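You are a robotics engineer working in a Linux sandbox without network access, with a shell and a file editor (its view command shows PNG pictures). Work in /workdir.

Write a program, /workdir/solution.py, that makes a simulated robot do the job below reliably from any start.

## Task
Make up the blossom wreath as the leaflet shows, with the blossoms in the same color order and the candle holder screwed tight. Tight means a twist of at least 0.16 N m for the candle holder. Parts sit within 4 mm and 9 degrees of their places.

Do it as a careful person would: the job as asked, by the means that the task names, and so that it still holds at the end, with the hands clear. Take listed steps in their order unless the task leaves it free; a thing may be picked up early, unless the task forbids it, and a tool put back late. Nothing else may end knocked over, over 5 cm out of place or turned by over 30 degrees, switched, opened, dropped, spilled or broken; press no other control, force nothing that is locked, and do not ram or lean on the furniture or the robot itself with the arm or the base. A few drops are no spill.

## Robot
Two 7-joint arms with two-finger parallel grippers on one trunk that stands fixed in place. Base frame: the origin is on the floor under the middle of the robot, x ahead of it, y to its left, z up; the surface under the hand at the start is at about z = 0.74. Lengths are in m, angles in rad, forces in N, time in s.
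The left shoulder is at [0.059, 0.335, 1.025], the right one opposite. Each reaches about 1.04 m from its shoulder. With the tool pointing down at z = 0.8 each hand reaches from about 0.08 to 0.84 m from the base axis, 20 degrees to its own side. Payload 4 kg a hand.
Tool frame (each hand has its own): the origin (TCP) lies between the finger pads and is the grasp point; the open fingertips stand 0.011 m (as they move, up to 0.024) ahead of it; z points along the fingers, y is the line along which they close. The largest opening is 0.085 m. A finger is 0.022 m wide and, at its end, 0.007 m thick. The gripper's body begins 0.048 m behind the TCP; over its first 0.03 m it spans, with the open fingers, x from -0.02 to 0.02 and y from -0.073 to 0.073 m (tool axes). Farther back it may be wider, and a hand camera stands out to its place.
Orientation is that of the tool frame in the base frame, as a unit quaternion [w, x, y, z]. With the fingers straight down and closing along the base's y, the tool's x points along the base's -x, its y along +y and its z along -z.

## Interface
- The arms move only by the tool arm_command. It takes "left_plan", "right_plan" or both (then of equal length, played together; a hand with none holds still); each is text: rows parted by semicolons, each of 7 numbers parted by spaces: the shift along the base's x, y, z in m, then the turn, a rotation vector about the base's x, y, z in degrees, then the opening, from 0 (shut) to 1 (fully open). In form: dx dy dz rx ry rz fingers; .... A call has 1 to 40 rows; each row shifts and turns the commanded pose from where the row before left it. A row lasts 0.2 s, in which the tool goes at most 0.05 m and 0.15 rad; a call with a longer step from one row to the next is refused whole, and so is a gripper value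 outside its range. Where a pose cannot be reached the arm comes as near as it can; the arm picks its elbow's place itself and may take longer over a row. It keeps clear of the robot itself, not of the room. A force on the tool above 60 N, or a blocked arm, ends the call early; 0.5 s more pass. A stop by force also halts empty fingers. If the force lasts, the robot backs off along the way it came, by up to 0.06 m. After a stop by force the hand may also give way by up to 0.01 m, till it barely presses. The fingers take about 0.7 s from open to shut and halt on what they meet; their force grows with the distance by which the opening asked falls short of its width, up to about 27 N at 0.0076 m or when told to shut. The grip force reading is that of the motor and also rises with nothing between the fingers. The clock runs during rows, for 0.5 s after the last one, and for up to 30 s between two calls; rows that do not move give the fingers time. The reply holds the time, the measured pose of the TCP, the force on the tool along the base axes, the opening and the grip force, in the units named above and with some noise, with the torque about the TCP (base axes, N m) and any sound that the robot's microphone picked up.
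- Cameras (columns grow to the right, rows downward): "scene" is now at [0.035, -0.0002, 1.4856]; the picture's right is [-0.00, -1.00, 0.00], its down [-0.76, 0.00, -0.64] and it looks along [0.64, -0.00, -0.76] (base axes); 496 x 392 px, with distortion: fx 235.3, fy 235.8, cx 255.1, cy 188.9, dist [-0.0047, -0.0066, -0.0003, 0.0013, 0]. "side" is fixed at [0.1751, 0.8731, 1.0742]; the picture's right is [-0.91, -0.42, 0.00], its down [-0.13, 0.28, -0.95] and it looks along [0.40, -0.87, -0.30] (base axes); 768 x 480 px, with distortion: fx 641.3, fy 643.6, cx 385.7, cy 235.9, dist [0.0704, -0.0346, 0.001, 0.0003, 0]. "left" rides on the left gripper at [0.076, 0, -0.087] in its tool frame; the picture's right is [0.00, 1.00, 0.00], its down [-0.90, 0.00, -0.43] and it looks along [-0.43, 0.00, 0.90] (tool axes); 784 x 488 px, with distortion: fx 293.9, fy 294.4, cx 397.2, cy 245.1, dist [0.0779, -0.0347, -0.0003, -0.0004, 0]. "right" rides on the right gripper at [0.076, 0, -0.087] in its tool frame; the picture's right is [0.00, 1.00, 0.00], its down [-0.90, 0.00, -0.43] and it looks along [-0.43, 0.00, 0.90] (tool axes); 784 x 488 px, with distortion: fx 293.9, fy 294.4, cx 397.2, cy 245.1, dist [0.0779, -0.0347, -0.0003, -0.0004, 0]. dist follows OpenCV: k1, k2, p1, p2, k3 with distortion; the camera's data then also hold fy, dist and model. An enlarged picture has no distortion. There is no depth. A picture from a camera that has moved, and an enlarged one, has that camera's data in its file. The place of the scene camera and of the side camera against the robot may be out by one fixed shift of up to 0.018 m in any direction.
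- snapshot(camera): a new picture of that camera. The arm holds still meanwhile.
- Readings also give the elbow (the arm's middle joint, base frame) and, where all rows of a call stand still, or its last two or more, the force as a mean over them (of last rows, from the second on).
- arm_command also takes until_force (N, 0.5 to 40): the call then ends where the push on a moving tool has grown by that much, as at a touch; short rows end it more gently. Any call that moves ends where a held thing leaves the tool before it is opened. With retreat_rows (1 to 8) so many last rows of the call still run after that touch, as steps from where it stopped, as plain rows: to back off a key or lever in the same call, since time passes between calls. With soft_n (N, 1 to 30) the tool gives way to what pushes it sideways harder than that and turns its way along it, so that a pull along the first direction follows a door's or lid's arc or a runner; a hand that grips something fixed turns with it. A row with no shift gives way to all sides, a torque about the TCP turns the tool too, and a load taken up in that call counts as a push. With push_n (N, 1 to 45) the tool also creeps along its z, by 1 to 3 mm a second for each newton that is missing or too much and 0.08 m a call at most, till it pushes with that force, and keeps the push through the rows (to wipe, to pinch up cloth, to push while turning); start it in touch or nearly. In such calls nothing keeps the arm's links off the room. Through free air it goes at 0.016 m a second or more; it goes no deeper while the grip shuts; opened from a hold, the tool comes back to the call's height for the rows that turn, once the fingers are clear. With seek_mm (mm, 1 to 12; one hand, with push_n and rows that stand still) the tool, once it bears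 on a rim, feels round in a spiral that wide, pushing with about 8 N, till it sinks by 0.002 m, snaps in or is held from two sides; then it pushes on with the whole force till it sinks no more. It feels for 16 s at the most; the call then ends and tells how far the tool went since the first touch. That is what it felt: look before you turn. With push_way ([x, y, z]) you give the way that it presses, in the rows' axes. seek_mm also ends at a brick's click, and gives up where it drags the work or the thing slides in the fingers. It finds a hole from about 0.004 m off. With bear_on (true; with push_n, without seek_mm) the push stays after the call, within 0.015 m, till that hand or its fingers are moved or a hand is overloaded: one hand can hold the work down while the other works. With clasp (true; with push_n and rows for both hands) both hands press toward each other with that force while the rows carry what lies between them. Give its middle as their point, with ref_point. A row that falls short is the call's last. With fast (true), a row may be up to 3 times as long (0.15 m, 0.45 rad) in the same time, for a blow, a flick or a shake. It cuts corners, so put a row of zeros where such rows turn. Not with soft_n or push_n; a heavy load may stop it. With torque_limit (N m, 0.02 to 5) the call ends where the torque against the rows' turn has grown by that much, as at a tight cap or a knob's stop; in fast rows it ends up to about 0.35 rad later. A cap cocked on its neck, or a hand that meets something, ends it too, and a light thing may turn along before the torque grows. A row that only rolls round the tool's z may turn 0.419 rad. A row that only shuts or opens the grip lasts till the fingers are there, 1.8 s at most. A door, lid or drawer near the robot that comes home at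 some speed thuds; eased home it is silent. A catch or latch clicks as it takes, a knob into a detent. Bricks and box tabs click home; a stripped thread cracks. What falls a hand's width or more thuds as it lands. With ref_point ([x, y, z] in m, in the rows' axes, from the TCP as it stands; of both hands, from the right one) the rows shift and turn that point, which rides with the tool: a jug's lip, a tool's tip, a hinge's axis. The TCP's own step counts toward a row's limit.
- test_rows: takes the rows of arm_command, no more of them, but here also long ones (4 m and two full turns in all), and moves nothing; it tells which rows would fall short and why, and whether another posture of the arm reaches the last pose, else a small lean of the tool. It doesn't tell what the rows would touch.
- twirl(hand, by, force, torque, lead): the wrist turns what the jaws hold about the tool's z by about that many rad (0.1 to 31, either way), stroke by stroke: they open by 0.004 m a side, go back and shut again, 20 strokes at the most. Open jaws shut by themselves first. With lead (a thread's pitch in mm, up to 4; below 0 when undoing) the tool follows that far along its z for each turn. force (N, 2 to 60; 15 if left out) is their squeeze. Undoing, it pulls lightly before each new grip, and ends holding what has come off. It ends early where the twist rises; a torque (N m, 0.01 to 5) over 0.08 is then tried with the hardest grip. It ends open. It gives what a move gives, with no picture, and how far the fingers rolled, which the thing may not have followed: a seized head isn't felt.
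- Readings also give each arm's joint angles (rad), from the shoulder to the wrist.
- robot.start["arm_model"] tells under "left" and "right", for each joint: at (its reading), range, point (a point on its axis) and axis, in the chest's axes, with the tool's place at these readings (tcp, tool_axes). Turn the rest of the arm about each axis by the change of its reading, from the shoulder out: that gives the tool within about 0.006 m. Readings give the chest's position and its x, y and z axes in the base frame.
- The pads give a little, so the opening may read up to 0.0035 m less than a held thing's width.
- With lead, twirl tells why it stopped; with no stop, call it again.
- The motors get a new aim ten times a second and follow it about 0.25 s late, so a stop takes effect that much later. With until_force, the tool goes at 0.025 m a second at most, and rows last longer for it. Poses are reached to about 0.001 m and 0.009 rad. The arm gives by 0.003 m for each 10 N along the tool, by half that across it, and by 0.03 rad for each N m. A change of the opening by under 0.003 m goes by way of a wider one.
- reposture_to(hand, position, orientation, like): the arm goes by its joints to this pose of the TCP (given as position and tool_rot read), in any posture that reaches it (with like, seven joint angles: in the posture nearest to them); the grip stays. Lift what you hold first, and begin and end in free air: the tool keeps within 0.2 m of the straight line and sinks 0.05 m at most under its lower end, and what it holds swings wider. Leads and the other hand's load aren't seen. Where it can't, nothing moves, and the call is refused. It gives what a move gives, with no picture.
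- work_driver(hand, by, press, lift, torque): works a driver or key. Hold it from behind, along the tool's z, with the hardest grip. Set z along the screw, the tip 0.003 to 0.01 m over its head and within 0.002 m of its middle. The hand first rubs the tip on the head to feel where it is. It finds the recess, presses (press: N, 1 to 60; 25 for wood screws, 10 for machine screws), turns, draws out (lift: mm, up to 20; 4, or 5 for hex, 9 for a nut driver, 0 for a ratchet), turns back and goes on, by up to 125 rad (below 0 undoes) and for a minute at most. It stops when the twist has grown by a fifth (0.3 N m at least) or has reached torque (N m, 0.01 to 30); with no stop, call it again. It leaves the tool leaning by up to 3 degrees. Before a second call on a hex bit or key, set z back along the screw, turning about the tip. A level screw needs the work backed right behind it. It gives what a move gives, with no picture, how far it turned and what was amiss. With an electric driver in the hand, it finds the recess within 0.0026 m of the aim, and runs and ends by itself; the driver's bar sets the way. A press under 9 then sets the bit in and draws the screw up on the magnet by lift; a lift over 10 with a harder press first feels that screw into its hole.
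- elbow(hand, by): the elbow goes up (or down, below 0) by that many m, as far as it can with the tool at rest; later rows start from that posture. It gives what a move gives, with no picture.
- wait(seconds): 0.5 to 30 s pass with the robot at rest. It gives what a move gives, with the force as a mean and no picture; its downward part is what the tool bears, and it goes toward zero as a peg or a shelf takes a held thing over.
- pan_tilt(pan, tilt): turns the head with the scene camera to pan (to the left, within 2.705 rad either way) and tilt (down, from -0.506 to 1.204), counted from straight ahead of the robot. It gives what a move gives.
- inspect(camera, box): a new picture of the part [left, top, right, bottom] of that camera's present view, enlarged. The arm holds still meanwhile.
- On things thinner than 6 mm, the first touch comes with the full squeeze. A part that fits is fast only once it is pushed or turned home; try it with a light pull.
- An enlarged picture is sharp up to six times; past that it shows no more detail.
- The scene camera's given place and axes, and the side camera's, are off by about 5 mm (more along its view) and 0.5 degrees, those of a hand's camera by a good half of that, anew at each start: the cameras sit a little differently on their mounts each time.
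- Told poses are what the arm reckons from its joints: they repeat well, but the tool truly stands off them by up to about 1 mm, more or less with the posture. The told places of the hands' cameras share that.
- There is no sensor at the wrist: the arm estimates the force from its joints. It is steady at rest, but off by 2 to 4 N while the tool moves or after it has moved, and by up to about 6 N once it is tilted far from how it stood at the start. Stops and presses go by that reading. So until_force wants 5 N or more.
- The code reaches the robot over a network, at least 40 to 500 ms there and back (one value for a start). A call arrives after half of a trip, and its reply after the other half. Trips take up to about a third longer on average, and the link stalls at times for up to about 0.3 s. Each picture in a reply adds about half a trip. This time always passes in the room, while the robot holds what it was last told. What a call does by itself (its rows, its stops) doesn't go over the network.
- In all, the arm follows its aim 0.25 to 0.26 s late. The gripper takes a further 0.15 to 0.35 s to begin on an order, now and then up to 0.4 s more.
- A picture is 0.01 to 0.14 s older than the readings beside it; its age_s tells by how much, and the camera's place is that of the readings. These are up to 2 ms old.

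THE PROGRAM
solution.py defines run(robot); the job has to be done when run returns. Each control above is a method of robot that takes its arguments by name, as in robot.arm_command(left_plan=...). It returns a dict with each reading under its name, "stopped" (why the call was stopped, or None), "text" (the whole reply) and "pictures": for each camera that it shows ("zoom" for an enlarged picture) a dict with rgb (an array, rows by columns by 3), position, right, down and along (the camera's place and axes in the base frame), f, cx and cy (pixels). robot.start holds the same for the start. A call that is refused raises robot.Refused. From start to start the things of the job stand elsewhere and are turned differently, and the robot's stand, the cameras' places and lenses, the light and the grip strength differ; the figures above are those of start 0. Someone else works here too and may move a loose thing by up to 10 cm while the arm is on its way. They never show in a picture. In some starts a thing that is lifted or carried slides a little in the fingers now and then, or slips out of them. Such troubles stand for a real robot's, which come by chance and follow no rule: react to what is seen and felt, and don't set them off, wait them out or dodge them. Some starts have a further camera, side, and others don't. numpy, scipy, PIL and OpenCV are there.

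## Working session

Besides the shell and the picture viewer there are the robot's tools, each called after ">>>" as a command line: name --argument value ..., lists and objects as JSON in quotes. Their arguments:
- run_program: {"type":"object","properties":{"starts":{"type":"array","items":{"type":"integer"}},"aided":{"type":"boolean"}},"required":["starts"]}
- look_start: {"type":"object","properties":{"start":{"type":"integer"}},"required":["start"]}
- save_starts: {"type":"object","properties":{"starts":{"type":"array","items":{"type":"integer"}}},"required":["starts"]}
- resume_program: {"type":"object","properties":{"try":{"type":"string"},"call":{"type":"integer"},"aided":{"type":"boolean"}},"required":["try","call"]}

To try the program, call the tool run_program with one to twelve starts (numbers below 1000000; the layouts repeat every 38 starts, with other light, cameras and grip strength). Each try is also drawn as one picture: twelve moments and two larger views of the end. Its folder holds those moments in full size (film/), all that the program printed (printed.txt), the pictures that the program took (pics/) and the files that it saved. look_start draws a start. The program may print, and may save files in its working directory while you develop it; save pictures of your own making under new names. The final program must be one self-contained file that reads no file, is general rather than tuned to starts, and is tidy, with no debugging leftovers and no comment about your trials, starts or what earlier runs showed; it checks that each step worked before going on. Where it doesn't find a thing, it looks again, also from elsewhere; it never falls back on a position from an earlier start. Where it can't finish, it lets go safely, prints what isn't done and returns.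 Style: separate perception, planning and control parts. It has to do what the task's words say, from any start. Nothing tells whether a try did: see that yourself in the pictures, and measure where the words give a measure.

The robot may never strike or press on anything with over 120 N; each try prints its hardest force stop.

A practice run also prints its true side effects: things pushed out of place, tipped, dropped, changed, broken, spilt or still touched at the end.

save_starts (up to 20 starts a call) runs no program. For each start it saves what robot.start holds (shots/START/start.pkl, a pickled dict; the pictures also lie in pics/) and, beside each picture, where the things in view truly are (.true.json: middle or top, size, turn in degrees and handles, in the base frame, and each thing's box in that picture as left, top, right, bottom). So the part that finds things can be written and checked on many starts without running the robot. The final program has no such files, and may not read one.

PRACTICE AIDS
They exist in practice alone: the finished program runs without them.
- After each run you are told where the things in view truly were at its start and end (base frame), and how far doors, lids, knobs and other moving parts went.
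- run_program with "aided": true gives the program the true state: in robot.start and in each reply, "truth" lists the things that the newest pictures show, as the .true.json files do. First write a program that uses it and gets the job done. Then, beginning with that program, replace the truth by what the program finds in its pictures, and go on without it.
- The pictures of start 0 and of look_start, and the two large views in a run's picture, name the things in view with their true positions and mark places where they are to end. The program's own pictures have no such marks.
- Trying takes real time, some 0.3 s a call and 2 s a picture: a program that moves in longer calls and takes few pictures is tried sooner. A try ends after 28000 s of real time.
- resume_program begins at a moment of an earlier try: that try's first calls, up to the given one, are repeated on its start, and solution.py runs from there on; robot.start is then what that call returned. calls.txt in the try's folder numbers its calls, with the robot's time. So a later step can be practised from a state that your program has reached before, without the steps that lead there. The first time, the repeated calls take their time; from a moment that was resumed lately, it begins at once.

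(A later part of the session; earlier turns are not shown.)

View /workdir/v/a.png

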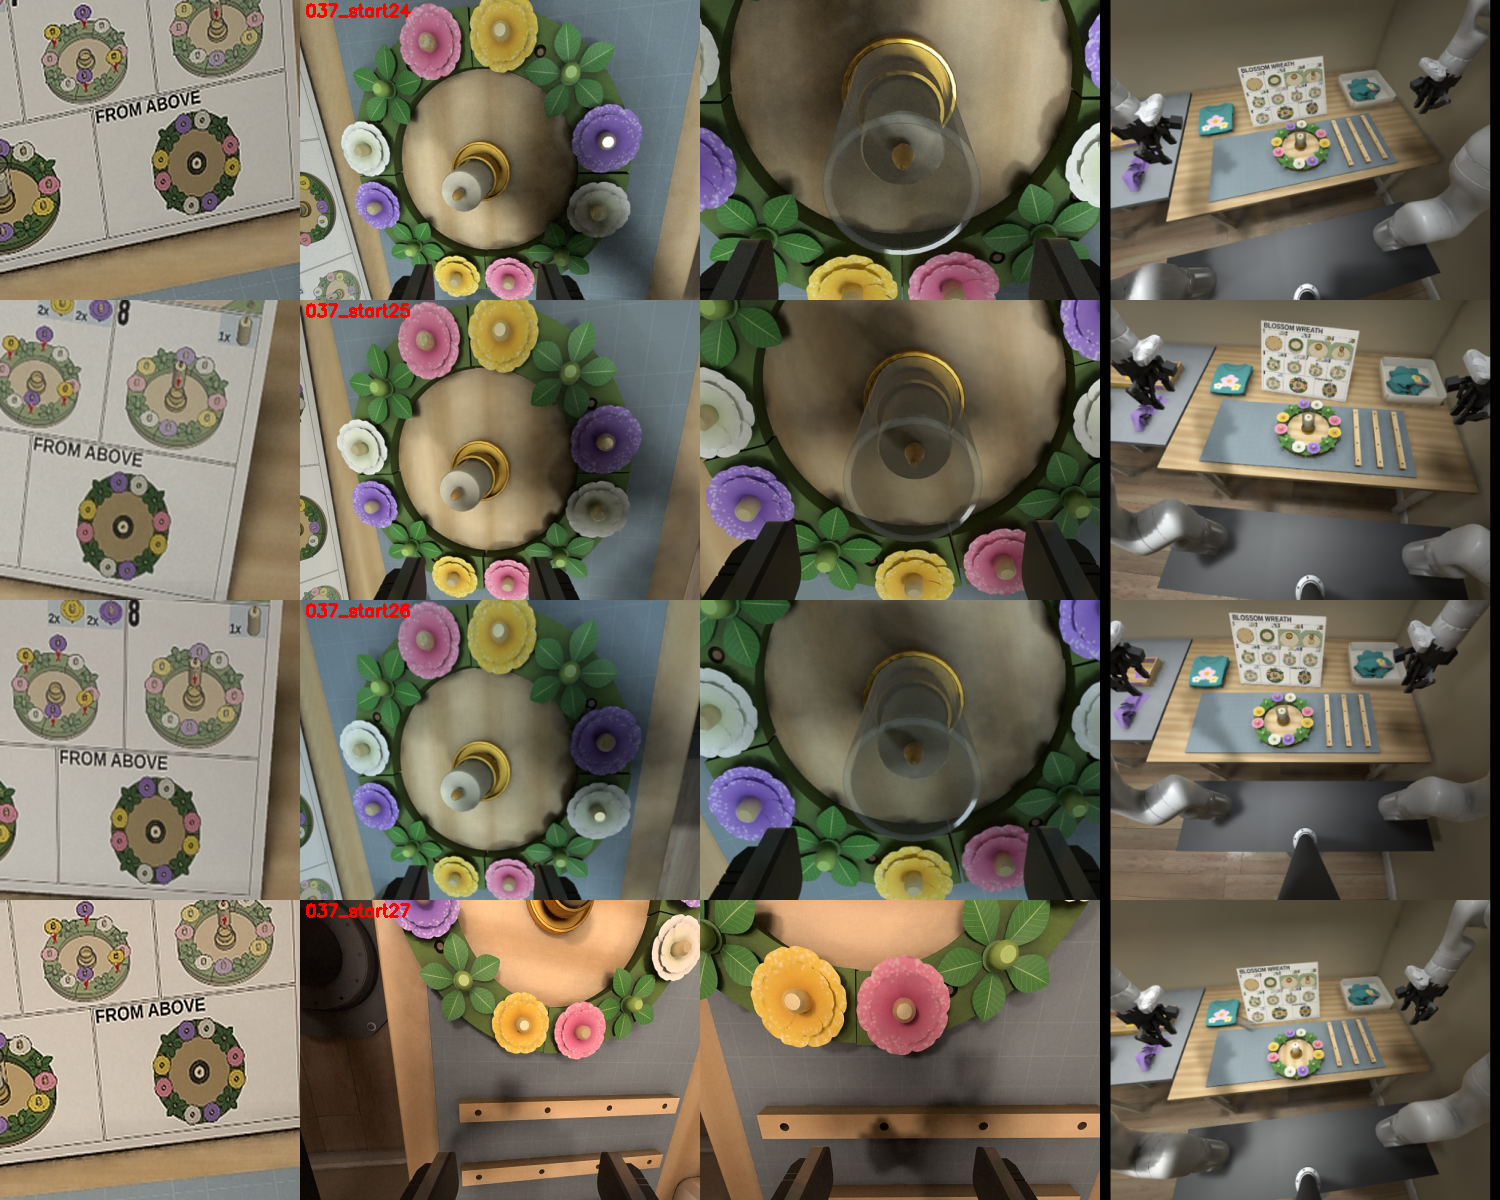

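```bash
cd /workdir && cat src/80_job*
```

```text
# =============================================================================
# Control: the whole job
# =============================================================================

# How often, and for how many seconds, something is tried before the job is given up.
TRIES, PATIENCE = 9, 800


class Job:
    def __init__(self, robot):
        self.link, self.table = Link(robot), Table()
        self.hands = [Hand(Arm(self.link, name), self.table) for name in ("left", "right")]
        self.steps, self.surveys = [], 0

    def undone(self):
        return [step for step in self.steps if not any(part.seat is step.seat for part in self.table.parts)]

    def hand_for(self, place):
        return self.hands[int(place[1] < self.table.middle[1])]

    def at_work(self):
        return min(self.hands, key=lambda hand: hand.parked)

    def other(self, hand):
        return self.hands[self.hands[0] is hand]

    def alone(self, hand):
        """Gets the other hand out of this one's way."""
        self.other(hand).park()
        return hand

    def persist(self, aim, action, *arguments):
        """Tries an action till it works. A picture that can't be worked out also counts as a failed try."""
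        latest = self.link.readings["clock"] + PATIENCE
        for _ in range(TRIES):
            if self.link.readings["clock"] > latest:
                break
            try:
                for hand in self.hands:
                    hand.recover()
                return action(*arguments)
            except (Trouble, ValueError, cv2.error) as trouble:
                print(f"Trying to {aim}: {trouble}")
        raise Stuck(f"all tries to {aim} have failed")

    # ----- finding things

    def locate_base(self):
        """Finds the base roughly, with the head turned or the hands moved aside if need be."""
        pan, tilt = self.link.robot.start["head pan, tilt"]
        for aside in (0.4, -0.4, 0):
            base = find_base([self.link.view(camera) for camera in ("scene", "left", "right")], STRAIGHT_AHEAD[2])
            if base.support > 0.33:
                return self.table.set_base(base.pose)
            self.link.call("pan_tilt", pan=pan + aside, tilt=tilt)
            for hand in self.hands:
                hand.park()
        raise Stuck("the base is not to be seen")

    def read_leaflet(self, views):
        """Finds the leaflet and reads the order of the colours, with the scene camera or else with a hand's."""
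        table = self.table
        for hand in self.hands:
            hand.park()
        scene = self.link.view("scene")
        table.leaflet = find_leaflet(scene, views, table.base).pose
        corners, plan = apply(table.leaflet, LEAFLET_CORNERS), apply(table.leaflet, PLAN_MIDDLE)
        picture = self.link.enlarge("scene", scene, corners)
        colours = read_eyelet_colours(View(picture, told_pose(picture)), table.leaflet)
        if colours is None:
            hand = self.hand_for(plan)
            view = hand.view_from(plan + [-0.2, 0, 0.3], plan, -hand.arm.side * 90 * DEG, corners)
            colours = read_eyelet_colours(view, table.leaflet)
        if colours is None:
            raise Trouble("the leaflet can't be read")
        self.steps = steps_of_leaflet(colours)

    def study_table(self):
        """Calibrates the cameras, reads the leaflet, and finds the parts and what else is in the way."""
        table, halves, levels = self.table, [], []
        self.locate_base()
        for hand in self.hands:
            levels.append(self.alone(hand).calibrate())
            halves.append(hand.survey(SURVEYS[0]))
        table.base[2, 3] = np.mean(levels)
        for hand, level in zip(self.hands, levels):
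            hand.arm.mount[2, 3] += level - table.base[2, 3]
        self.read_leaflet(halves[0][:4] + halves[1][:4])
        views, area = halves[0] + halves[1], table.area(table.middle, (0.3, 0.56))
        find_parts(table.missing(), table.known(), views, area)
        table.terrain = map_terrain(views, area, table.base, table.leaflet, table.known())
        self.settle_doubts()
        self.search_table()

    def search_table(self):
        """Looks over the whole table for the parts that are missing."""
        table = self.table
        if table.missing():
            self.surveys += 1
            places = SURVEYS[self.surveys % len(SURVEYS)]
            views = [view for hand in self.hands for view in self.alone(hand).survey(places)]
            find_parts(table.missing(), table.known(), views, table.area(table.middle, (0.32, 0.6)))
            self.settle_doubts()

    def search_round(self, part, places, radius):
        """Looks anew for a part within a radius of some places."""
        table = self.table
        views = [view for place in places for view in self.alone(self.hand_for(place)).views_round(place, radius)]
        part.pose = None
        area = table.area(np.mean(places, 0), np.ptp(places, axis=0)[:2] / 2 + radius)
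        find_parts([part], table.known(), views, area)

    def settle_doubts(self):
        """Takes a closer look at each part that was not plain to see."""
        for part in self.table.known():
            if part.doubtful:
                self.search_round(part, [part.middle], 0.12 if part.kind in ("quarter", "glass") else 0.07)
                part.doubtful = False

    def search_lost(self):
        """Looks for lost parts along the way on which they were lost, and then everywhere."""
        while self.table.lost:
            part, (start, end) = self.table.lost.popitem()
            self.search_round(part, np.linspace(start, end, round(flat_distance(start, end) / 0.14) + 1), 0.18)
            self.settle_doubts()
            if part.pose is None:
                self.search_table()

    def check_wreath(self):
        """Looks whether the picks and the candle still sit. Any that don't count as loose again."""
        table = self.table
        views = list(self.alone(self.at_work()).views_round(table.base[:3, 3], 0.16))
        for part in table.seated("leaf", "blossom", "candle"):
            if not has_stayed(part, views):
                table.lose(part)
        self.search_lost()

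    # ----- putting the wreath together

    def handiest(self, step):
        """The best part for a step, with a hand, a grip and its width; the grip is None if there is none."""
        table = self.table
        for _ in range(2 * len(SURVEYS)):
            if not table.loose(step):
                self.search_table()
        if not table.loose(step):
            raise Stuck(f"no {step} is to be seen")
        options = [(part, hand, *hand.planner(part).taking(part.pose, step.seat))
                   for part in table.loose(step) for hand in self.hands
                   if hand.arm.side * (part.middle - table.middle)[1] > -0.1]
        return min(options, key=lambda each: each[4] + 0.5 * (each[1] is not self.hand_for(each[0].middle)))[:4]

    def remedies(self, part, seat):
        """Ways to get at a part that lies badly: to lay it anew, or else to move a loose part beside it.

        Each is a hand, the part that it moves, and the move or None.
        """
        hand = self.hand_for(part.middle)
        yield hand, part, hand.planner(part).laying_anew(seat)
        for other in sorted(self.table.known(part), key=lambda each: flat_distance(each.middle, part.middle)):
            if other.seat is None and flat_distance(other.middle, part.middle) < 0.12:
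                hand = self.hand_for(other.middle)
                yield hand, other, hand.planner(other).moving_aside()

    def fetch(self, step):
        """Takes a part for a step. If it lies badly, it is first looked at again, then freed. Gives the hand."""
        for round_ in range(4):
            part, hand, grip, width = self.handiest(step)
            if grip is not None:
                self.alone(hand).take(part, grip, width)
                return hand
            for hand, moved, move in self.remedies(part, step.seat) if round_ else ():
                if move is not None:
                    self.alone(hand).take(moved, *move[:2])
                    hand.set_down(move[2])
                    break
            else:
                self.table.lose(part)
            self.search_lost()
        raise Trouble(f"the {step} can't be gripped as it lies")

    def screw_on(self, holder, seat):
        """One hand keeps the base from turning while the other screws the holder tight."""
        worker, helper = self.at_work(), self.other(self.at_work())
        worker.come_onto(holder, seat)
        try:
            helper.hold_base_down()
            turned = worker.screw_home()
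        finally:
            helper.rise(0.03)
            helper.park()
            worker.let_go()
            worker.examine(holder)
        proud = (inverse(self.table.base @ seat) @ holder.pose)[2, 3]
        if min(proud, THREAD_LENGTH - turned / (2 * np.pi) * PITCH) > THREAD_LENGTH / 2:
            worker.come_onto(holder, seat)
            worker.arm.twirl(-turned - np.pi, 2 * TIGHT)
            worker.let_go()
            raise Trouble("the holder jammed on its thread")

    def do(self, step):
        """Does what is left to do of a step. The last one waits till all that went before is seen to hold."""
        table = self.table

        def sitting():
            return [part for part in table.loose(step) if table.sits(part, step.seat)]

        holding = [hand for hand in self.hands if hand.held]
        if not holding:
            self.search_lost()
            if step is self.steps[-1]:
                self.check_wreath()
            if step is not self.undone()[0]:
                return
        if holding or not sitting():
            hand = self.alone(holding[0]) if holding else self.fetch(step)
            if tilt_of(hand.grip) < 90 * DEG and step.kind in UNDERSIDES:
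                giver, hand = hand, self.other(hand)
                hand.take_over(giver, step.seat)
            hand.put(step)
        if not sitting():
            raise Trouble(f"the {step} does not sit right")
        part = sitting()[0]
        if step.kind == "holder":
            self.screw_on(part, step.seat)
        part.seat = step.seat

    def build(self):
        """Takes the steps in their order, and goes back to any that has come undone."""
        for _ in range(len(self.steps) + TRIES):
            for step in self.undone()[:1]:
                self.persist(f"seat the {step}", self.do, step)

    def clear_hands(self):
        for hand in self.hands:
            try:
                if hand.held:
                    hand.set_down(hand.source)
                hand.park()
            except Trouble as trouble:
                print(f"The {hand.arm.name} hand is not clear: {trouble}")


def run(robot):
    job = Job(robot)
    try:
        job.persist("study the table", job.study_table)
        job.build()
    except Stuck as reason:
        print(f"Stopped: {reason}")
    job.clear_hands()
    undone = ", ".join(map(str, job.undone())) if job.steps else "the whole wreath"
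    print(f"Not done: {undone}" if undone else "The wreath is made up.")
```

View /workdir/runs/037_start27/film.png

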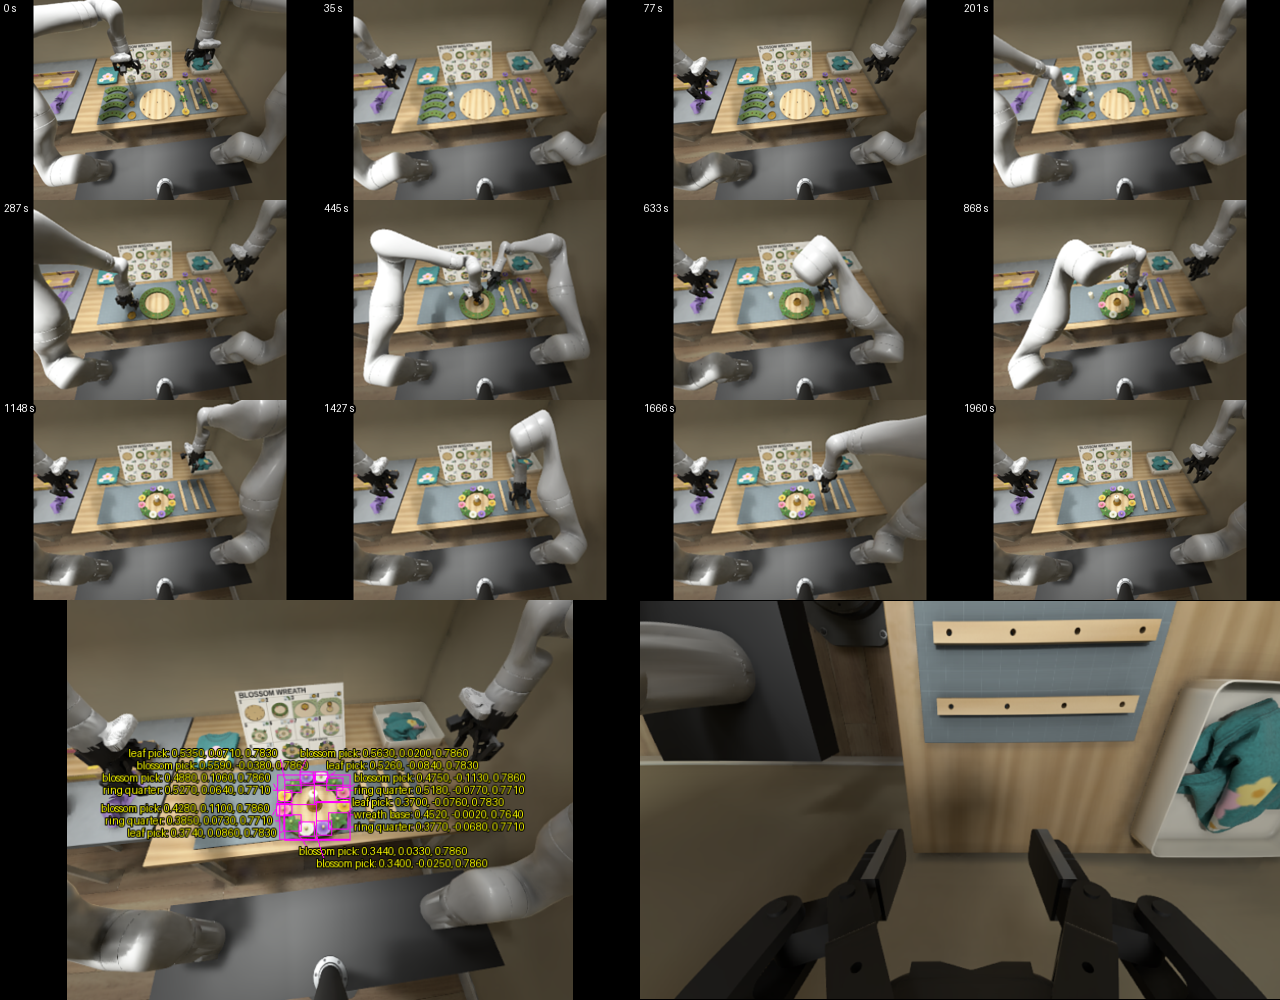

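```bash
cd /workdir && cat src/30_finding* src/38_closeup*
```

```text
# =============================================================================
# Perception: finding the loose parts
# =============================================================================

# The parts' hues, and how far they spread.
HUES = {"green": ((-0.37, -0.29), (0.14, 0.28)), "dark green": ((-0.62, -0.33), (0.19, 0.30)),
        "brass": ((0.10, -0.72), (0.22, 0.48)),
        "white": ((-0.125, 0.17), (0.06, 0.11)), "pink": ((0.40, 0.45), (0.25, 0.18)),
        "yellow": ((0.04, -0.62), (0.16, 0.36)), "purple": ((0.10, 0.77), (0.20, 0.30)),
        "wood": ((0.01, 0.0), (0.08, 0.13)), "mat": ((-0.23, 0.32), (0.07, 0.11))}
GREENS, BLOSSOM_COLOURS = ("green", "dark green"), ("white", "pink", "yellow", "purple")
# The support from which a fit leaves no doubt, and the share of it that will do.
SURE = {"quarter": 0.62, "blossom": 0.55, "leaf": 0.54, "dish": 0.46, "holder": 0.5, "candle": 0.45, "glass": 0.42}
FAIR = 0.62


@dataclass(eq=False)
class Part:
    """A part of the kit; seat is its place on the base, once it has been put there."""
    kind: str
    colour: str
    pose: np.ndarray = None
    seat: np.ndarray = None
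    doubtful: bool = False

    def __str__(self):
        return f"{self.colour} {self.kind}"

    @property
    def shape(self):
        return SHAPES[self.kind]

    @property
    def middle(self):
        return apply(self.pose, self.shape.skin.mean(0))

    @property
    def hulls(self):
        return [apply(self.pose, hull) for hull in self.shape.hulls]

    def box(self, margin):
        points = np.concatenate(self.hulls)
        return box_corners(points.min(0) - [margin, margin, 0], points.max(0) + [margin, margin, 0])

    def passes_for(self, other, place):
        """Whether what looks like another part at a place may be this one."""
        if self.colour != other.colour and (self.colour in GREENS or other.colour in GREENS):
            return False
        spots = apply(self.pose, self.shape.skin) if self.kind == "quarter" else self.middle[None]
        return np.linalg.norm((spots - place) * [1, 1, 0.7], axis=1).min() < (0.012 if len(spots) > 1 else 0.024)


def likeness(hues, *colours):
    """How well hues match any of some colours, from 0 to 1."""
    total = 0
    for (red, blue), (red_spread, blue_spread) in map(HUES.get, colours):
        off = ((hues[..., 0] - red) / red_spread) ** 2 + ((hues[..., 1] - blue) / blue_spread) ** 2
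        total = total + 1 / (1 + off * off * off)
    return np.minimum(total, 1)


def colour_share(views, points, *colours):
    """For each point, how much of what the views show there has any of some colours."""
    shown = [view.shows(points) for view in views]
    total = sum(seen * likeness(view.hues(points), *colours) for seen, view in zip(shown, views))
    return total / np.maximum(sum(shown), 1.3)


def leftover(view, known, colour):
    """The view with the known parts masked out, but for whatever on them has that colour and not theirs."""
    rest, hues = copy(view), view.hues()
    sought = likeness(hues, colour)
    for theirs in {other.colour for other in known} & set(HUES):
        beside = view.without(hull for other in known if other.colour == theirs for hull in other.hulls).clear
        rest.clear = rest.clear & (beside | (sought - likeness(hues, theirs) > 0.5))
    return rest


def nearest_views(views, point, count=4):
    around = point + arc(0.035, 0, 12)[0]
    return sorted((v for v in views if v.shows(around).mean() > 0.45),
                  key=lambda v: flat_distance(v.eye, point) - 0.4 * v.shows(around).mean())[:count]


class Area:
    """A level grid on the mat over which things are sought, leaving out what some hulls cover."""

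    CELL = 2 * MM

    def __init__(self, middle, halves, ground, left_out):
        xs, ys = (at + spread(half, self.CELL) for at, half in zip(middle, halves))
        self.points = grid(xs, ys, [ground]).reshape(len(xs), len(ys), 3)
        self.open = np.ones((len(xs), len(ys)), np.uint8)
        for hull in left_out:
            corners = ((hull - self.points[0, 0])[:, 1::-1] / self.CELL).astype(np.int32, order="C")
            cv2.fillConvexPoly(self.open, cv2.convexHull(corners), 0)

    def peaks(self, layers, heights, least):
        """The places where maps, one for each height, have their peaks; the highest first."""
        best, level = np.max(layers, 0).astype(np.float32), np.argmax(layers, 0)
        cells = np.nonzero((best > least) & (best == cv2.dilate(best, np.ones((19, 19)))) & self.open)
        places = self.points[cells] + np.outer(np.asarray(heights)[level[cells]], UP)
        return list(places[np.argsort(-best[cells])])

    def patches(self, views, size, *colours):
        """The middles of patches of some colours that are about that size."""
        heights, layers = np.arange(4, 55, 10) * MM, []
        for height in heights:
            share = colour_share(views, self.points[::2, ::2] + height * UP, *colours)
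            share = cv2.resize(share, self.points.shape[1::-1])
            agreed, wide = (cv2.GaussianBlur(share ** 3, (0, 0), k * size / self.CELL) for k in (0.25, 0.55))
            doubted = cv2.GaussianBlur(share * (1 - share), (0, 0), 0.55 * size / self.CELL)
            layers.append((agreed - 1.1 * wide) * (wide / (wide + doubted + 1e-3)) ** 2)
        return self.peaks(layers, heights, 0.004)

    def edge_matches(self, views, height, faint, templates):
        """Maps of how well the edges at a height match templates: weights times squared normals, as complex numbers."""
        field, count = 0, 0
        for view in views:
            pixels = view.project(self.points + height * UP)
            shown = np.float32(sample(view.clear, pixels) > 0)
            plan = cv2.GaussianBlur(view.colours(pixels, 1.0), (0, 0), 0.6)
            light = plan.mean(-1, keepdims=True)
            dx, dy = np.gradient(np.dstack([light, 1.7 * (plan - light)]), axis=(0, 1))
            weight = shown / ((dx * dx + dy * dy).sum(-1) + (0.7 * faint * (light[..., 0] + 40)) ** 2)
            field, count = field + ((dx + 1j * dy) ** 2).sum(-1) * weight, count + shown
        return [(cv2.filter2D(field.real, -1, template.real) + cv2.filter2D(field.imag, -1, template.imag))
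                / cv2.filter2D(count + 0.7, -1, abs(template)) for template in templates]

    def rings(self, views, shape):
        """The middles of level circles that could be a round part's rim."""
        across = spread(max(shape.rim_radii) + 4 * MM, self.CELL)
        offsets = across[:, None] + 1j * across
        ring = sum(np.exp(2j * np.angle(offsets) - ((abs(offsets) - r) / (1.8 * MM)) ** 2) for r in shape.rim_radii)
        heights = shape.rim_z + np.array([-7, 0, 14]) * MM
        layers = [self.edge_matches(views, height, shape.faint, [ring])[0] for height in heights]
        return [place - (shape.rim_z - shape.skin[:, 2].mean()) * UP for place in self.peaks(layers, heights, 0.15)]

    def tubes(self, views, shape):
        """The middles of pairs of lines that could be the sides of a lying tube."""
        across, templates = spread(0.8 * shape.height, self.CELL), []
        for way in np.exp(1j * np.arange(0, 180, 6) * DEG):
            offsets = (across[:, None] + 1j * across) / way
            sides = np.exp(-((abs(offsets.real) - 1.04 * shape.radius) / (3 * MM)) ** 2)
            along = np.interp(abs(offsets.imag) / shape.height, (0.45, 0.6, 0.8), (1, -1, 0))
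            templates.append(way ** 2 * sides * along)
        heights = shape.radius + np.array([-5, 5, 20, 35]) * MM
        return self.peaks([np.max(self.edge_matches(views, height, shape.faint, templates), 0) for height in heights],
                          heights, 0.04)


def centred(shape, middle, rotation):
    return make_pose(middle - rotation @ shape.skin.mean(0), rotation)


def leanings(most):
    """Rotations that lean z to all sides, by up to most and about 18 degrees apart."""
    return [turn(tilt * heading(side)) for tilt in np.arange(0, most + 0.01, 18 * DEG)
            for side in np.linspace(0, 2 * np.pi, int(20 * np.sin(tilt)) + 1, endpoint=False)]


def with_petals_matched(fit, views, prior):
    """A blossom's fit, turned about its stem so that the petals' ruffles match."""
    shape = SHAPES["blossom"]
    count = len(shape.edge)
    matches = [match_edges(view, shape, fit.pose, 2 * MM) for view in views]
    misses, slopes, weights = [], [], []
    for m in matches:
        rim = m.index < count
        rolled = np.array([shape.edge[(m.index[rim] - k) % count] @ turn(UP * k * 2 * np.pi / count).T
                           for k in range(count)])
        misses.append(((m.view.project(apply(fit.pose, rolled)) - m.pixels[rim]) * m.normals[rim]).sum(-1))
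        slopes.append(m.slopes(fit.pose)[rim])
        weights.append(m.weights[rim])
    misses, slopes, weights = np.hstack(misses), np.vstack(slopes), np.hstack(weights)
    misses -= (misses * weights) @ slopes @ np.linalg.solve(slopes.T @ (slopes * weights[:, None]) + prior, slopes.T)
    likeliest = np.argsort(np.abs(misses) @ weights)[:3]
    return best_of(fit_pose(shape, spun(fit.pose, k * 2 * np.pi / count), views, prior, (MM, 0.7 * MM, 0.5 * MM))
                   for k in likeliest)


def refit(kind, pose, views, prior, coarseness=2 * MM):
    """The exact pose of a part whose pose is known as well as the prior says."""
    shape = SHAPES[kind]
    fit = best_of([fit_pose(shape, pose, views, prior), home_in(shape, pose, views, prior, coarseness)])
    if kind == "leaf":
        return best_of(fit_pose(shape, spun(fit.pose, spin * DEG), views, prior, (1.5 * MM, MM, 0.7 * MM, 0.5 * MM))
                       for spin in range(0, 360, 72))
    if kind == "candle" and tilt_of(fit.pose) > 45 * DEG:
        return best_of(fit_pose(shape, end, views, stiffness(2 * MM, 0.05))
                       for end in (fit.pose, upended(fit.pose, shape.bands[1, 1] / 2)))
    return best_of([fit, with_petals_matched(fit, views, prior)]) if kind == "blossom" else fit


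def blossom_colour(hues):
    """The blossom colour that is nearest to most of the hues."""
    red, blue = np.median(hues, 0)
    if blue > 0.3 and red > -0.03:
        return "purple" if blue - red > 0.38 else "pink"
    return "yellow" if blue < -0.17 else "white"


def right_way_up(kind, fit, views):
    """Tells a part from its upturned twin, which has the same outline."""
    shape = SHAPES[kind]
    if kind in ("candle", "glass"):
        return fit
    height = {"quarter": RING_HEIGHT / 2}.get(kind, shape.skin[:, 2].mean())
    twin = refit(kind, upended(fit.pose, height), views, stiffness(2 * MM, 0.06))
    if kind == "quarter":
        return twin if colour_share(views, apply(fit.pose, shape.eyelets), "green").mean() > 0.5 else fit
    doubt = 1 if isinstance(shape, Pick) else 0.65
    return max(fit, twin, key=lambda each: each.support * (doubt if tilt_of(each.pose) > 115 * DEG else 1))


def confirm(part, pose, views, shift=3 * MM, lean=0.15):
    """Fits a part that lies near a pose. A fit on the wrong colour has no support."""
    shape = part.shape
    if part.kind == "quarter":
        pose = pose if tilt_of(pose) < 90 * DEG else upended(pose, RING_HEIGHT / 2)
        centre = make_pose(-RING_MIDDLE * heading(0))
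        poses = np.array([spun(pose @ centre, slide * DEG) @ inverse(centre) for slide in (0, -30, -15, 15, 30)])
        pose = poses[pose_scores(shape, pose, poses, views, 2.5 * MM).argmax()]
        lean /= 3
    fit = refit(part.kind, pose, views, stiffness(shift, lean, lever=pose[:3, :3] @ shape.skin.mean(0)))
    if fit.support > 0.45 * SURE[part.kind]:
        fit = right_way_up(part.kind, fit, views)
    skin = apply(fit.pose, shape.skin)
    hues = np.concatenate([view.hues(skin)[view.shows(skin)] for view in views] + [np.zeros((1, 2))])
    if (likeness(hues, *GREENS).mean() > 0.4) != (part.colour in GREENS) and part.kind != "glass":
        fit.support = 0.0
    if part.kind == "blossom" and blossom_colour(hues) != part.colour:
        fit.support = 0.0
    return fit


def trials_at(part, middle, views, most_lean):
    """For each lean of a part, the pose in which its silhouette best covers a patch of colour."""
    shape = part.shape
    spins = {"quarter": np.arange(0, 360, 5), "leaf": np.arange(0, 72, 14.4)}.get(part.kind, np.zeros(1)) * DEG
    cell = 3 * MM if part.kind == "quarter" else 1.5 * MM
    half, play = 36, 20
    plane = middle + cell * grid(spread(half + play, 1), spread(half + play, 1), [0])
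    colours = {part.colour, *GREENS} if isinstance(shape, Pick) else {part.colour}
    patches = [np.float32(view.shows(plane) * likeness(view.hues(plane), *colours)).reshape(2 * (half + play) + 1, -1)
               for view in views]
    sights = np.array([(view.eye - middle) / (view.eye - middle)[2] for view in views])
    shifts = grid(spread(12, 1), spread(12, 1), spread(0.018, 3 * MM) / cell) @ np.r_[np.eye(3)[:2], [sights.mean(0)]]
    cells = [np.clip(np.round(shifts - shifts[:, 2:] * sight).astype(int) + play, 0, 2 * play).T for sight in sights]

    def best_cover(pose):
        hulls = [(apply(pose, hull) - middle) / cell for hull in shape.hulls]
        cover = 0
        for patch, sight, (rows, columns, _) in zip(patches, sights, cells):
            shadow = np.zeros((2 * half + 1,) * 2, np.float32)
            for hull in hulls:
                corners = np.round(8 * ((hull - hull[:, 2:] * sight)[:, 1::-1] + half))
                cv2.fillConvexPoly(shadow, cv2.convexHull(corners.astype(np.int32, order="C")), 1, shift=3)
            margin = cv2.dilate(shadow, np.ones((9, 9))) - shadow
            cover += cv2.matchTemplate(patch, shadow - margin, cv2.TM_CCORR)[rows, columns] / shadow.sum()
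        return Fit(shifted(pose, cell * shifts[cover.argmax()]), cover.max() / len(views))

    return [best_of(best_cover(centred(shape, middle, leaning @ turn(UP * spin))) for spin in spins)
            for leaning in leanings(min(most_lean, 36 * DEG if part.kind in ("quarter", "dish") else np.pi))]


def tube_at(shape, middle, views):
    """The rough pose of a tube that lies near a place."""
    shifts = grid(spread(0.012, 0.004), spread(0.004, 0.004), spread(0.024, 0.006))

    def best_at(yaws, tilts):
        rotations = [turn(UP * yaw) @ turn([0, tilt, 0]) for yaw, tilt in grid(yaws, tilts) * DEG]
        return best_of(best_shift(shape, centred(shape, middle, r), views, shifts @ r.T, 2 * MM) for r in rotations)

    level = best_at(np.arange(0, 180, 7.5), [90]).pose
    return best_at(azimuth(level[:3, 2]) / DEG + spread(4, 4), 90 + spread(28, 7))


def trial_poses(part, views, area, known, tipped):
    """Rough poses in which a part might lie, the likeliest first."""
    shape, has_rim = part.shape, part.kind not in ("quarter", "leaf")

    def worthwhile(places, count):
        return [place for place in places if len(nearest_views(views, place)) > 1
                and not any(other.passes_for(part, place) for other in known)][:count]

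    standing = []
    for place in worthwhile(area.rings(views, shape), 24) if has_rim else ():
        pose, near = centred(shape, place, np.eye(3)), nearest_views(views, place)
        if part.kind != "blossom" or colour_share(near, apply(pose, shape.skin), part.colour).mean() > 0.15:
            standing.append(best_shift(shape, pose, near, grid(*[spread(2 * MM, 2 * MM)] * 3), 1.5 * MM))
    if has_rim and not tipped:
        return [fit.pose for fit in ranked(standing)]
    if part.kind == "glass":
        places = worthwhile(area.tubes(views, shape), 12)
        lying = [tube_at(shape, place, nearest_views(views, place)) for place in places]
        return [fit.pose for fit in ranked(lying)[:6] + ranked(standing)[:6]]
    rest = {view: leftover(view, known, part.colour) for view in views}
    colours = GREENS if part.kind == "leaf" else [part.colour]
    places = worthwhile(area.patches(rest.values(), 0.04 if tipped else 0.055, *colours), 6 if tipped else 16)
    if part.kind == "blossom":
        places += worthwhile(area.patches(rest.values(), 0.018, *GREENS), 3)
    by_place = [ranked(trials_at(part, place, [rest[view] for view in nearest_views(views, place, 3)], np.pi * tipped))
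                for place in places]
    by_rank = [ranked(fits) for fits in zip(*by_place)]
    return [fit.pose for fits in [*by_rank[:1], ranked(standing)[:3], *by_rank[1:5]] for fit in fits]


def find_parts(sought, known, views, area):
    """Gives a pose to each sought part that the views show, and tells which are still missing.

    Parts that stand are sought first, then those that lie tipped.
    """
    missing, known = list(sought), list(known)
    for tipped in (False, True):
        for kind, colour in dict.fromkeys((part.kind, part.colour) for part in missing):
            alike = [part for part in missing if (part.kind, part.colour) == (kind, colour)]
            doubtful = []

            def is_free(pose):
                trial = Part(kind, colour, pose)
                return not any(other.passes_for(trial, trial.middle) for other in known)

            def accept(fit):
                if alike and is_free(fit.pose):
                    known.append(alike.pop(0))
                    known[-1].pose, known[-1].doubtful = fit.pose, tipped
                    missing.remove(known[-1])

            poses = filter(is_free, trial_poses(alike[0], views, area, known, tipped))
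            for pose in islice(poses, 2 * len(alike) + (20 if tipped else 4)):
                near = nearest_views(views, Part(kind, colour, pose).middle)
                if alike and len(near) > 1:
                    fit = confirm(alike[0], pose, near)
                    if 0.5 < fit.support / SURE[kind] < 1.2:
                        fit = best_of([fit, confirm(alike[0], fit.pose, near, 5 * MM, 0.2)])
                    if fit.support > SURE[kind] + 0.2 * tipped:
                        accept(fit)
                    elif tipped and fit.support > FAIR * SURE[kind]:
                        doubtful.append(fit)
            for fit in ranked(doubtful):
                accept(fit)
    return missing
# =============================================================================
# Perception: close looks with one hand camera
# =============================================================================


def sight_lying(part, view):
    """The exact pose of a part that lies about where it was last seen, or None if it is gone."""
    prior = stiffness((2 * MM, 2 * MM, 0.7 * MM), 0.06, lever=part.middle - part.pose[:3, 3])
    fit = refit(part.kind, part.pose, [view], prior)
    if fit.support < SURE[part.kind]:
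        shifts = grid(spread(0.015, 1.5 * MM), spread(0.015, 1.5 * MM), [0])
        moved = best_shift(part.shape, part.pose, [view], shifts, MM).pose
        fit = best_of([fit, refit(part.kind, moved, [view], prior / 6)])
    return fit.pose if fit.support > FAIR * SURE[part.kind] else None


def has_stayed(part, views):
    """Whether views from some way off show a part as it was left."""
    fit = refit(part.kind, part.pose, views, stiffness(2 * MM, 0.1))
    off = inverse(part.pose) @ fit.pose
    return fit.support > FAIR * SURE[part.kind] and np.linalg.norm(off[:3, 3]) < 6 * MM and tilt_of(off) < 6 * DEG


def sight_held(part, tool, view):
    """The exact pose of a part between the pads, along which it may have slid or turned, or None."""
    pinch = tool @ make_pose(0.018 * UP)
    wobble = 0.07 if isinstance(part.shape, Pick) else 0.01

    def fitted(pose, slide):
        prior = stiffness((slide, 0.3 * MM, slide), (wobble, 30 * slide, 0.05), tool[:3, :3], (pinch - pose)[:3, 3])
        return refit(part.kind, pose, [view], prior)

    fits = [fitted(part.pose, 1.5 * MM)]
    if fits[0].support < 1.15 * SURE[part.kind]:
        slides = grid(spread(0.012, 1.5 * MM), [0], np.arange(-0.012, 0.04, 1.5 * MM)) @ tool[:3, :3].T
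        swivels = [pinch @ make_pose(rotation=turn([0, angle, 0])) @ inverse(pinch) for angle in spread(0.5, 0.05)]
        rough = ranked(best_shift(part.shape, swivel @ part.pose, [view], slides, MM) for swivel in swivels)
        fits += [fitted(fit.pose, 3 * MM) for fit in rough[:4]]
    return best_of(fits).pose if best_of(fits).support > FAIR * SURE[part.kind] else None


def sight_fixed(shape, pose, view, near):
    """The exact pose of something on the base, which can only slide on the mat, or None."""
    prior = stiffness((2 * MM, 2 * MM, 0.02 * MM), (1e-4, 1e-4, 0.01), lever=near - pose[:3, 3])
    moved = best_shift(shape, pose, [view], grid(*[spread(6 * MM, 0.4 * MM)] * 2, [0]), 0.3 * MM).pose
    fit = best_of([fit_pose(shape, moved, [view], prior, (0.8 * MM, 0.5 * MM)), home_in(shape, pose, [view], prior)])
    return fit.pose if fit.support > 0.37 else None


def sight_moved(shape, base, view):
    """The pose of the base, with the shape that is built on it, after it has been pushed, or None."""
    rough = [best_shift(BASE_RIM, shifted(base, z * UP), [view], grid(*[spread(0.12, 5 * MM)] * 2, [0]), 3 * MM).pose
             for z in (0, RING_HEIGHT)]
    steps = grid(*[spread(6 * MM, 3 * MM)] * 2, [0], [0], [0], spread(44 * DEG, 1.5 * DEG))
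    fits = []
    for pose in rough:
        poses = variants(shifted(pose, (base[2, 3] - pose[2, 3]) * UP), steps)
        for best in np.argsort(-pose_scores(shape, pose, poses, [view], 2 * MM))[:4]:
            fits.append(fit_pose(shape, poses[best], [view], stiffness((0.01, 0.01, 0.02 * MM), (1e-4, 1e-4, 0.1))))
    return best_of(fits).pose if best_of(fits).support > 0.3 else None
```

```bash
cd /workdir && cat src/70_hand*; wc -l runs/037_start27/calls.txt; nproc
```

```text
# =============================================================================
# Control: one hand's work at the table
# =============================================================================

# The camera's side, its lean and its distance for the views that calibrate it.
CALIBRATION_VIEWS = ((170, 14, 0.30), (140, 38, 0.31), (80, -12, 0.28), (-10, 14, 0.26))
# Ahead and outward from the base: the places over which a hand looks at its half of the table.
SURVEYS = (((0.07, 0), (-0.07, 0), (-0.07, 0.19), (0.07, 0.19), (0.07, 0.38), (-0.07, 0.38)),
           ((0.13, -0.04), (0, 0.08), (-0.11, 0.1), (-0.09, 0.28), (0.14, 0.14), (0.14, 0.32), (0, 0.42)))
TOUCH = 9


class Hand:
    """held is the part between the fingers, girth its width there and grip the tool's pose on it.

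    source is the tool's pose when it was taken.
    """

    def __init__(self, arm, table):
        self.arm, self.table, self.parked = arm, table, False
        self.held = self.girth = self.grip = self.source = None

    def planner(self, part=None):
        return Planner(self.table, self.arm.chain, self.arm.joints, self.arm.side, part)

    # ----- moving

    def aloft(self, outward):
        """A pose high over the table, that far to this hand's side of the base."""
        side, middle = self.arm.side, self.table.middle
        return make_pose([0.40, middle[1] + side * outward, middle[2] + 0.3], pointing_down(-side * 90 * DEG))

    def bulk(self):
        """Points of the hand and of what it holds, in the tool frame."""
        load = [apply(inverse(self.grip), shape_cloud(self.held.kind))] if self.held else []
        return np.concatenate([*hand_cloud(round(max(self.arm.opening, self.arm.width) / MM)), *load])

    def route(self, joints, start, end):
        pace, gap = (0.03, 0.025) if self.held else (0.045, 0.02)
        return plan_route(self.arm.chain, joints, start, end, self.table.heights(but=self.held), self.bulk(),
                          self.table.strip(self.arm.side), pace, gap)

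    def travel(self, target, rest=2):
        """Goes over whatever is in the way, by way of a new posture if that serves much better."""
        arm, strip, self.parked = self.arm, self.table.strip(self.arm.side), False
        path, cost = self.route(arm.joints, arm.aim, target)
        if cost > min(arm.chain.postures(target, strip)[1][0], 5) + 2:
            hubs = [spun(self.aloft(0.2), angle * DEG) for angle in range(0, 360, 60)]
            options = [(self.route(joints, pose, target)[1] + 0.3 * strain, pose)
                       for pose, joints, strain in zip(hubs, *arm.chain.postures(hubs, strip))]
            onward, hub = min(options, key=lambda option: option[0])
            way, effort = min((self.route(arm.joints, arm.aim, pose) for pose in hubs), key=lambda route: route[1])
            if effort > 5 and arm.aim[2, 3] > hub[2, 3] - 0.1:
                way = []
            if onward + 1 < cost and way is not None:
                arm.glide(way)
                self.swing_to(hub)
                path, cost = self.route(arm.joints, arm.aim, target)
        if cost > BARRED / 2:
            raise Trouble(f"the {arm.name} hand can't get there")
        arm.glide(path, rest)

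    def swing_to(self, pose):
        """Goes through free air to a pose, in the posture that suits it best."""
        self.parked = False
        self.arm.reposture(pose, self.arm.chain.postures(pose, self.table.strip(self.arm.side))[0][0])

    def park(self):
        if not self.parked:
            self.travel(self.aloft(0.42), rest=0)
            self.parked = True

    def rise(self, height, way=UP):
        self.arm.glide(straight(self.arm.aim, shifted(self.arm.aim, height * way), 8 * MM), rest=0)

    # ----- looking

    def view_from(self, eye, target, yaw, points):
        """A view of the points from eye, or from as near to it as the arm gets with ease."""
        arm = self.arm
        poses = [viewpoint(place, target, yaw, arm.mount) for place in np.linspace(eye, self.aloft(0.2)[:3, 3], 12)]
        strain = arm.chain.postures(poses, self.table.strip(arm.side))[1]
        self.travel(poses[np.argmin(np.maximum(strain, 3) + np.arange(12))])
        return arm.look(points)

    def calibrate(self):
        """Finds how the camera sits on the hand, how it sees colours, and where the base is.

        Tells the height at which this camera sees the base.
        """
        arm, base = self.arm, self.table.base
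        middle = base[:3, 3].copy()
        tools, views, bases = [], [], []
        for side, lean, distance in CALIBRATION_VIEWS:
            yaw = -arm.side * side * DEG
            eye = middle + distance * (heading(yaw) * np.sin(lean * DEG) + UP * np.cos(lean * DEG))
            views.append(self.view_from(eye, middle, yaw, middle + arc(0.15, 0, 16)[0]))
            fit = fit_bare_base(views[-1], base)
            if fit.support < 0.45:
                raise Trouble("the base is not where it was seen")
            base = fit.pose
            tools.append(arm.pose)
            bases.append(base)
        arm.mount, base = calibrate(tools, views, bases, arm.mount)
        arm.balance += np.median(views[0].hues(base[:3, 3] + arc(0.07, 0, 100)[0]), 0)
        self.table.set_base(base)
        return base[2, 3]

    def survey(self, places):
        """Views of this hand's half of the table."""
        side, views = self.arm.side, []
        for ahead, outward in places:
            below = self.table.middle + [ahead, side * outward, BASE_THICKNESS]
            target = below + [0, side * 0.077, 0]
            ends = target + np.outer([-0.27 - ahead, 0.27 - ahead], heading(0))
            views.append(self.view_from(below + 0.31 * UP, target, -side * 90 * DEG, ends))
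        return views

    def views_round(self, place, radius):
        """Views from three sides of what lies within a radius of a place."""
        side, middle = self.arm.side, self.table.middle
        target = np.r_[place[:2], middle[2] + 0.02]
        above = middle + np.clip(target - middle, (-0.06, -0.36, 0.3), (0.06, 0.36, 0.3))
        for offset in ((0.07, -0.06), (-0.07, -0.06), (0, 0.04)):
            yield self.view_from(above + np.r_[offset, 0] * [1, side, 0], target, -side * 90 * DEG,
                                 target + arc(radius, 0, 12)[0])

    def look_at(self, points, *parts):
        """A close view with the picks masked out that could be mistaken for those parts, or hide them."""
        others = [other for other in self.table.seated("leaf", "blossom", "candle") if other not in parts]
        return self.arm.look(points).without(hull for other in others for hull in other.hulls)

    def examine(self, part):
        """Takes the exact pose of a part under the hand."""
        pose = sight_lying(part, self.look_at(part.box(0.02), part))
        if pose is None:
            self.table.lose(part)
            raise Trouble(f"the {part} is not where it should be")
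        part.pose = pose

    def find_base_again(self):
        table = self.table
        for view in self.views_round(table.base[:3, 3], 0.22):
            if self.held:
                self.held.pose = self.arm.pose @ inverse(self.grip)
            base = sight_moved(table.built(), table.base, view.without(self.held.hulls if self.held else ()))
            if base is not None:
                return table.move_base(base)
        raise Trouble("the base is not to be seen")

    # ----- handling

    def grips(self):
        """Whether something of the part's width is between the pads."""
        return abs(self.arm.opening - self.girth + 1.5 * MM) < min(4.5 * MM, self.girth / 2)

    def examine_held(self):
        """Takes the exact pose of the part between the fingers."""
        arm, part = self.arm, self.held
        if not self.grips():
            raise Trouble(f"the {part} has slipped from the fingers")
        part.pose = arm.pose @ inverse(self.grip)
        pose = sight_held(part, arm.pose, self.look_at(part.box(0.015), part))
        if pose is not None:
            part.pose, self.grip = pose, inverse(pose) @ arm.pose

    def grasp(self, part, grip, girth):
        arm, expected = self.arm, part.pose
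        self.girth, arm.width = girth, girth + PLAY
        self.travel(backed_off(expected @ grip, 0.075))
        self.examine(part)
        if part.kind != "quarter":
            grip = spun(np.eye(4), roll_between(part.pose, expected)) @ grip
        tool = part.pose @ grip
        if flat_distance(part.pose[:3, 3], expected[:3, 3]) > 8 * MM:
            raise Trouble(f"the {part} has moved")
        arm.settle(backed_off(tool, 0.05 if part.kind in ("candle", "glass") else 0.03))
        arm.slide(tool, 4 * MM, until_force=TOUCH)
        short = (tool - arm.aim)[:3, 3] @ tool[:3, 2]
        if short < 2.5 * MM:
            arm.set_width(girth - 12 * MM, rest=2)
        if not self.grips():
            self.let_go()
            self.table.lose(part)
            raise Trouble(f"the fingers did not get round the {part}")
        self.held, self.grip, self.source = part, backed_off(grip, short), arm.aim

    def take(self, part, grip, girth):
        self.grasp(part, grip, girth)
        self.rise(0.022, part.pose[:3, 2] if tilt_of(part.pose) < 20 * DEG else UP)

    def take_over(self, giver, seat):
        """Takes a part by its top from the other hand, which holds it from below."""
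        part, planner = giver.held, self.planner(giver.held)
        meeting = planner.taking_over(giver.planner(part), giver.grip, seat)
        if meeting is None:
            giver.set_down(giver.source)
            raise Trouble(f"the {part} can't be passed from hand to hand")
        pose, grip = meeting
        giver.travel(giver.aloft(0.2))
        giver.swing_to(pose @ giver.grip)
        giver.examine_held()
        self.swing_to(backed_off(part.pose @ grip, 0.12))
        self.grasp(part, grip, HANDLING[part.kind].width)
        self.source = planner.placing(seat, grip)
        giver.let_go()
        giver.park()

    def let_go(self):
        self.arm.set_width(self.girth + PLAY, rest=2)
        self.held = None
        self.arm.slide(backed_off(self.arm.aim, 0.075), 0.015, rest=2)

    def set_down(self, tool):
        """Sets the held part down on the table, with the tool about in that pose."""
        self.travel(shifted(tool, 0.035 * UP))
        self.arm.slide(shifted(tool, -2 * MM * UP), 2.5 * MM, until_force=6)
        self.held.pose = self.arm.pose @ inverse(self.grip)
        self.table.lose(self.held)
        self.let_go()

    def lookout(self, step, tool):
        """The pose, over and beside tool, from which the camera best sees a seat afresh, past the held part."""
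        arm, table = self.arm, self.table
        seat = (table.base @ step.seat)[:3, 3]
        marks = apply(table.base, table.host(step).contours(step.seat[:3, 3] + UP)[0])
        marks = marks[flat_distance(marks, seat) < 0.036] + arc(6 * MM, 0, 6)[0][:, None]
        over = shifted(tool, (HANDLING[step.kind].depth + 0.035) * UP)
        poses = [shifted(over, distance * heading(angle * DEG))
                 for distance, angle in grid((0.03, 0.045, 0.06, 0.075), np.arange(0, 360, 20))]
        planner, bulk = self.planner(self.held), self.bulk()
        for pose in poses:
            way = np.linspace(over, pose, 5)
            pose[2, 3] += max(0, 0.015 - planner.heights.clearance(way, bulk, 12 * MM).min())
        costs = 0.2 * np.minimum(planner.costs(poses, arm.opening), 10)
        for k, pose in enumerate(poses):
            held = [apply(pose @ inverse(self.grip), hull) for hull in self.held.shape.hulls]
            view = arm.view(arm.whole, pose).without(held)
            costs[k] += (angle_between(view.eye - seat, UP) + 4 * np.linalg.norm(pose - over)
                         - 3 * view.shows(marks).mean()
                         + 0.4 * sum(flat_distance(pose[:3, 3], used) < 0.02 for used in step.lookouts))
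        step.lookouts += (poses[costs.argmin()][:3, 3],)
        return poses[costs.argmin()]

    def line_up(self, step):
        """Looks at the held part over its seat, and gives the tool's pose with the part seated."""
        arm, table, part = self.arm, self.table, self.held
        tool = self.planner(part).placing(shifted(step.seat, 2 * MM * UP), self.grip)
        if tool is None:
            self.set_down(self.source)
            raise Trouble(f"the {part} can't be seated as it is held")
        seat = table.base @ step.seat
        self.travel(self.lookout(step, tool))
        self.examine_held()
        view = self.look_at(apply(seat, arc(0.04 if step.kind in ("dish", "holder") else 0.06, 0.015, 8)[0]), part)
        base = sight_fixed(table.host(step), table.base, view.without(part.hulls), seat[:3, 3])
        if base is None:
            self.find_base_again()
            raise Trouble(f"the seat of the {part} was not where it should be")
        table.move_base(base)
        seat = base @ step.seat
        return spun(seat, (step.kind != "quarter") * roll_between(seat, part.pose)) @ self.grip

    def put(self, step):
        """Lowers the held part onto its seat, lets go and looks at it. After jams it feels a little to one side."""
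        arm, part, depth = self.arm, self.held, HANDLING[step.kind].depth
        aside = (step.jams > 1) * 0.8 * MM * heading(2.4 * step.jams)
        tool = shifted(self.line_up(step), aside + (part.kind == "holder") * THREAD_LENGTH * UP)
        over = shifted(tool, (arm.aim - tool)[2, 3] * UP)
        arm.glide(straight(arm.aim, over, 0.025) + straight(over, shifted(tool, (depth + 0.02) * UP), 0.015))
        arm.settle(shifted(tool, (depth + 3 * MM) * UP))
        arm.slide(shifted(tool, -5 * MM * UP), 2.5 * MM, until_force=TOUCH)
        part.pose = arm.pose @ inverse(self.grip)
        if arm.pose[2, 3] - tool[2, 3] > 3 * MM and self.grips():
            self.rise(tool[2, 3] + depth + 0.01 - arm.pose[2, 3])
            step.jams += 1
            raise Trouble(f"the {part} did not go in")
        part.pose = shifted(tool, -aside) @ inverse(self.grip)
        self.let_go()
        self.examine(part)

    def recover(self):
        """After a trouble: notices a part that is no longer between the fingers."""
        part = self.held
        if part:
            self.arm.run([], rest=4)
            part.pose = self.arm.pose @ inverse(self.grip)
            if not self.grips():
                self.table.lose(part, self.source[:3, 3])
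                self.let_go()

    def hold_base_down(self):
        """Presses on the ring with the shut fingers, where there is room for it."""
        arm, tool = self.arm, self.planner().holding_down()
        if tool is not None:
            arm.width = 0.0
            self.travel(tool)
            arm.slide(shifted(tool, -0.015 * UP), 2.5 * MM, until_force=TOUCH)
            arm.slide(shifted(arm.aim, -4 * MM * UP), 2 * MM)

    def come_onto(self, holder, seat):
        """Brings the open, upright fingers round the holder on its stud."""
        arm, tool = self.arm, self.planner(holder).placing(shifted(seat, MM * UP), hand_on("holder", 0))
        if tool is None:
            raise Trouble("the holder is out of reach")
        self.girth = HANDLING["holder"].width
        arm.width = self.girth + PLAY
        self.travel(backed_off(tool, 0.04))
        if arm.slide(tool, 4 * MM, until_force=TOUCH):
            self.rise(0.05)
            raise Trouble("the fingers did not get round the holder")

    def screw_home(self):
        """Turns the holder till it has twice withstood the torque. Tells how far it went."""
        total, was_tight = 0.0, False
        for _ in range(6):
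            rolled, tight = self.arm.twirl(2.0 if was_tight else 31.0, TIGHT)
            if tight and was_tight and rolled < 0.3:
                return total
            total, was_tight = total + rolled, tight
        raise Trouble("the holder does not come tight")
629 runs/037_start27/calls.txt
2
```

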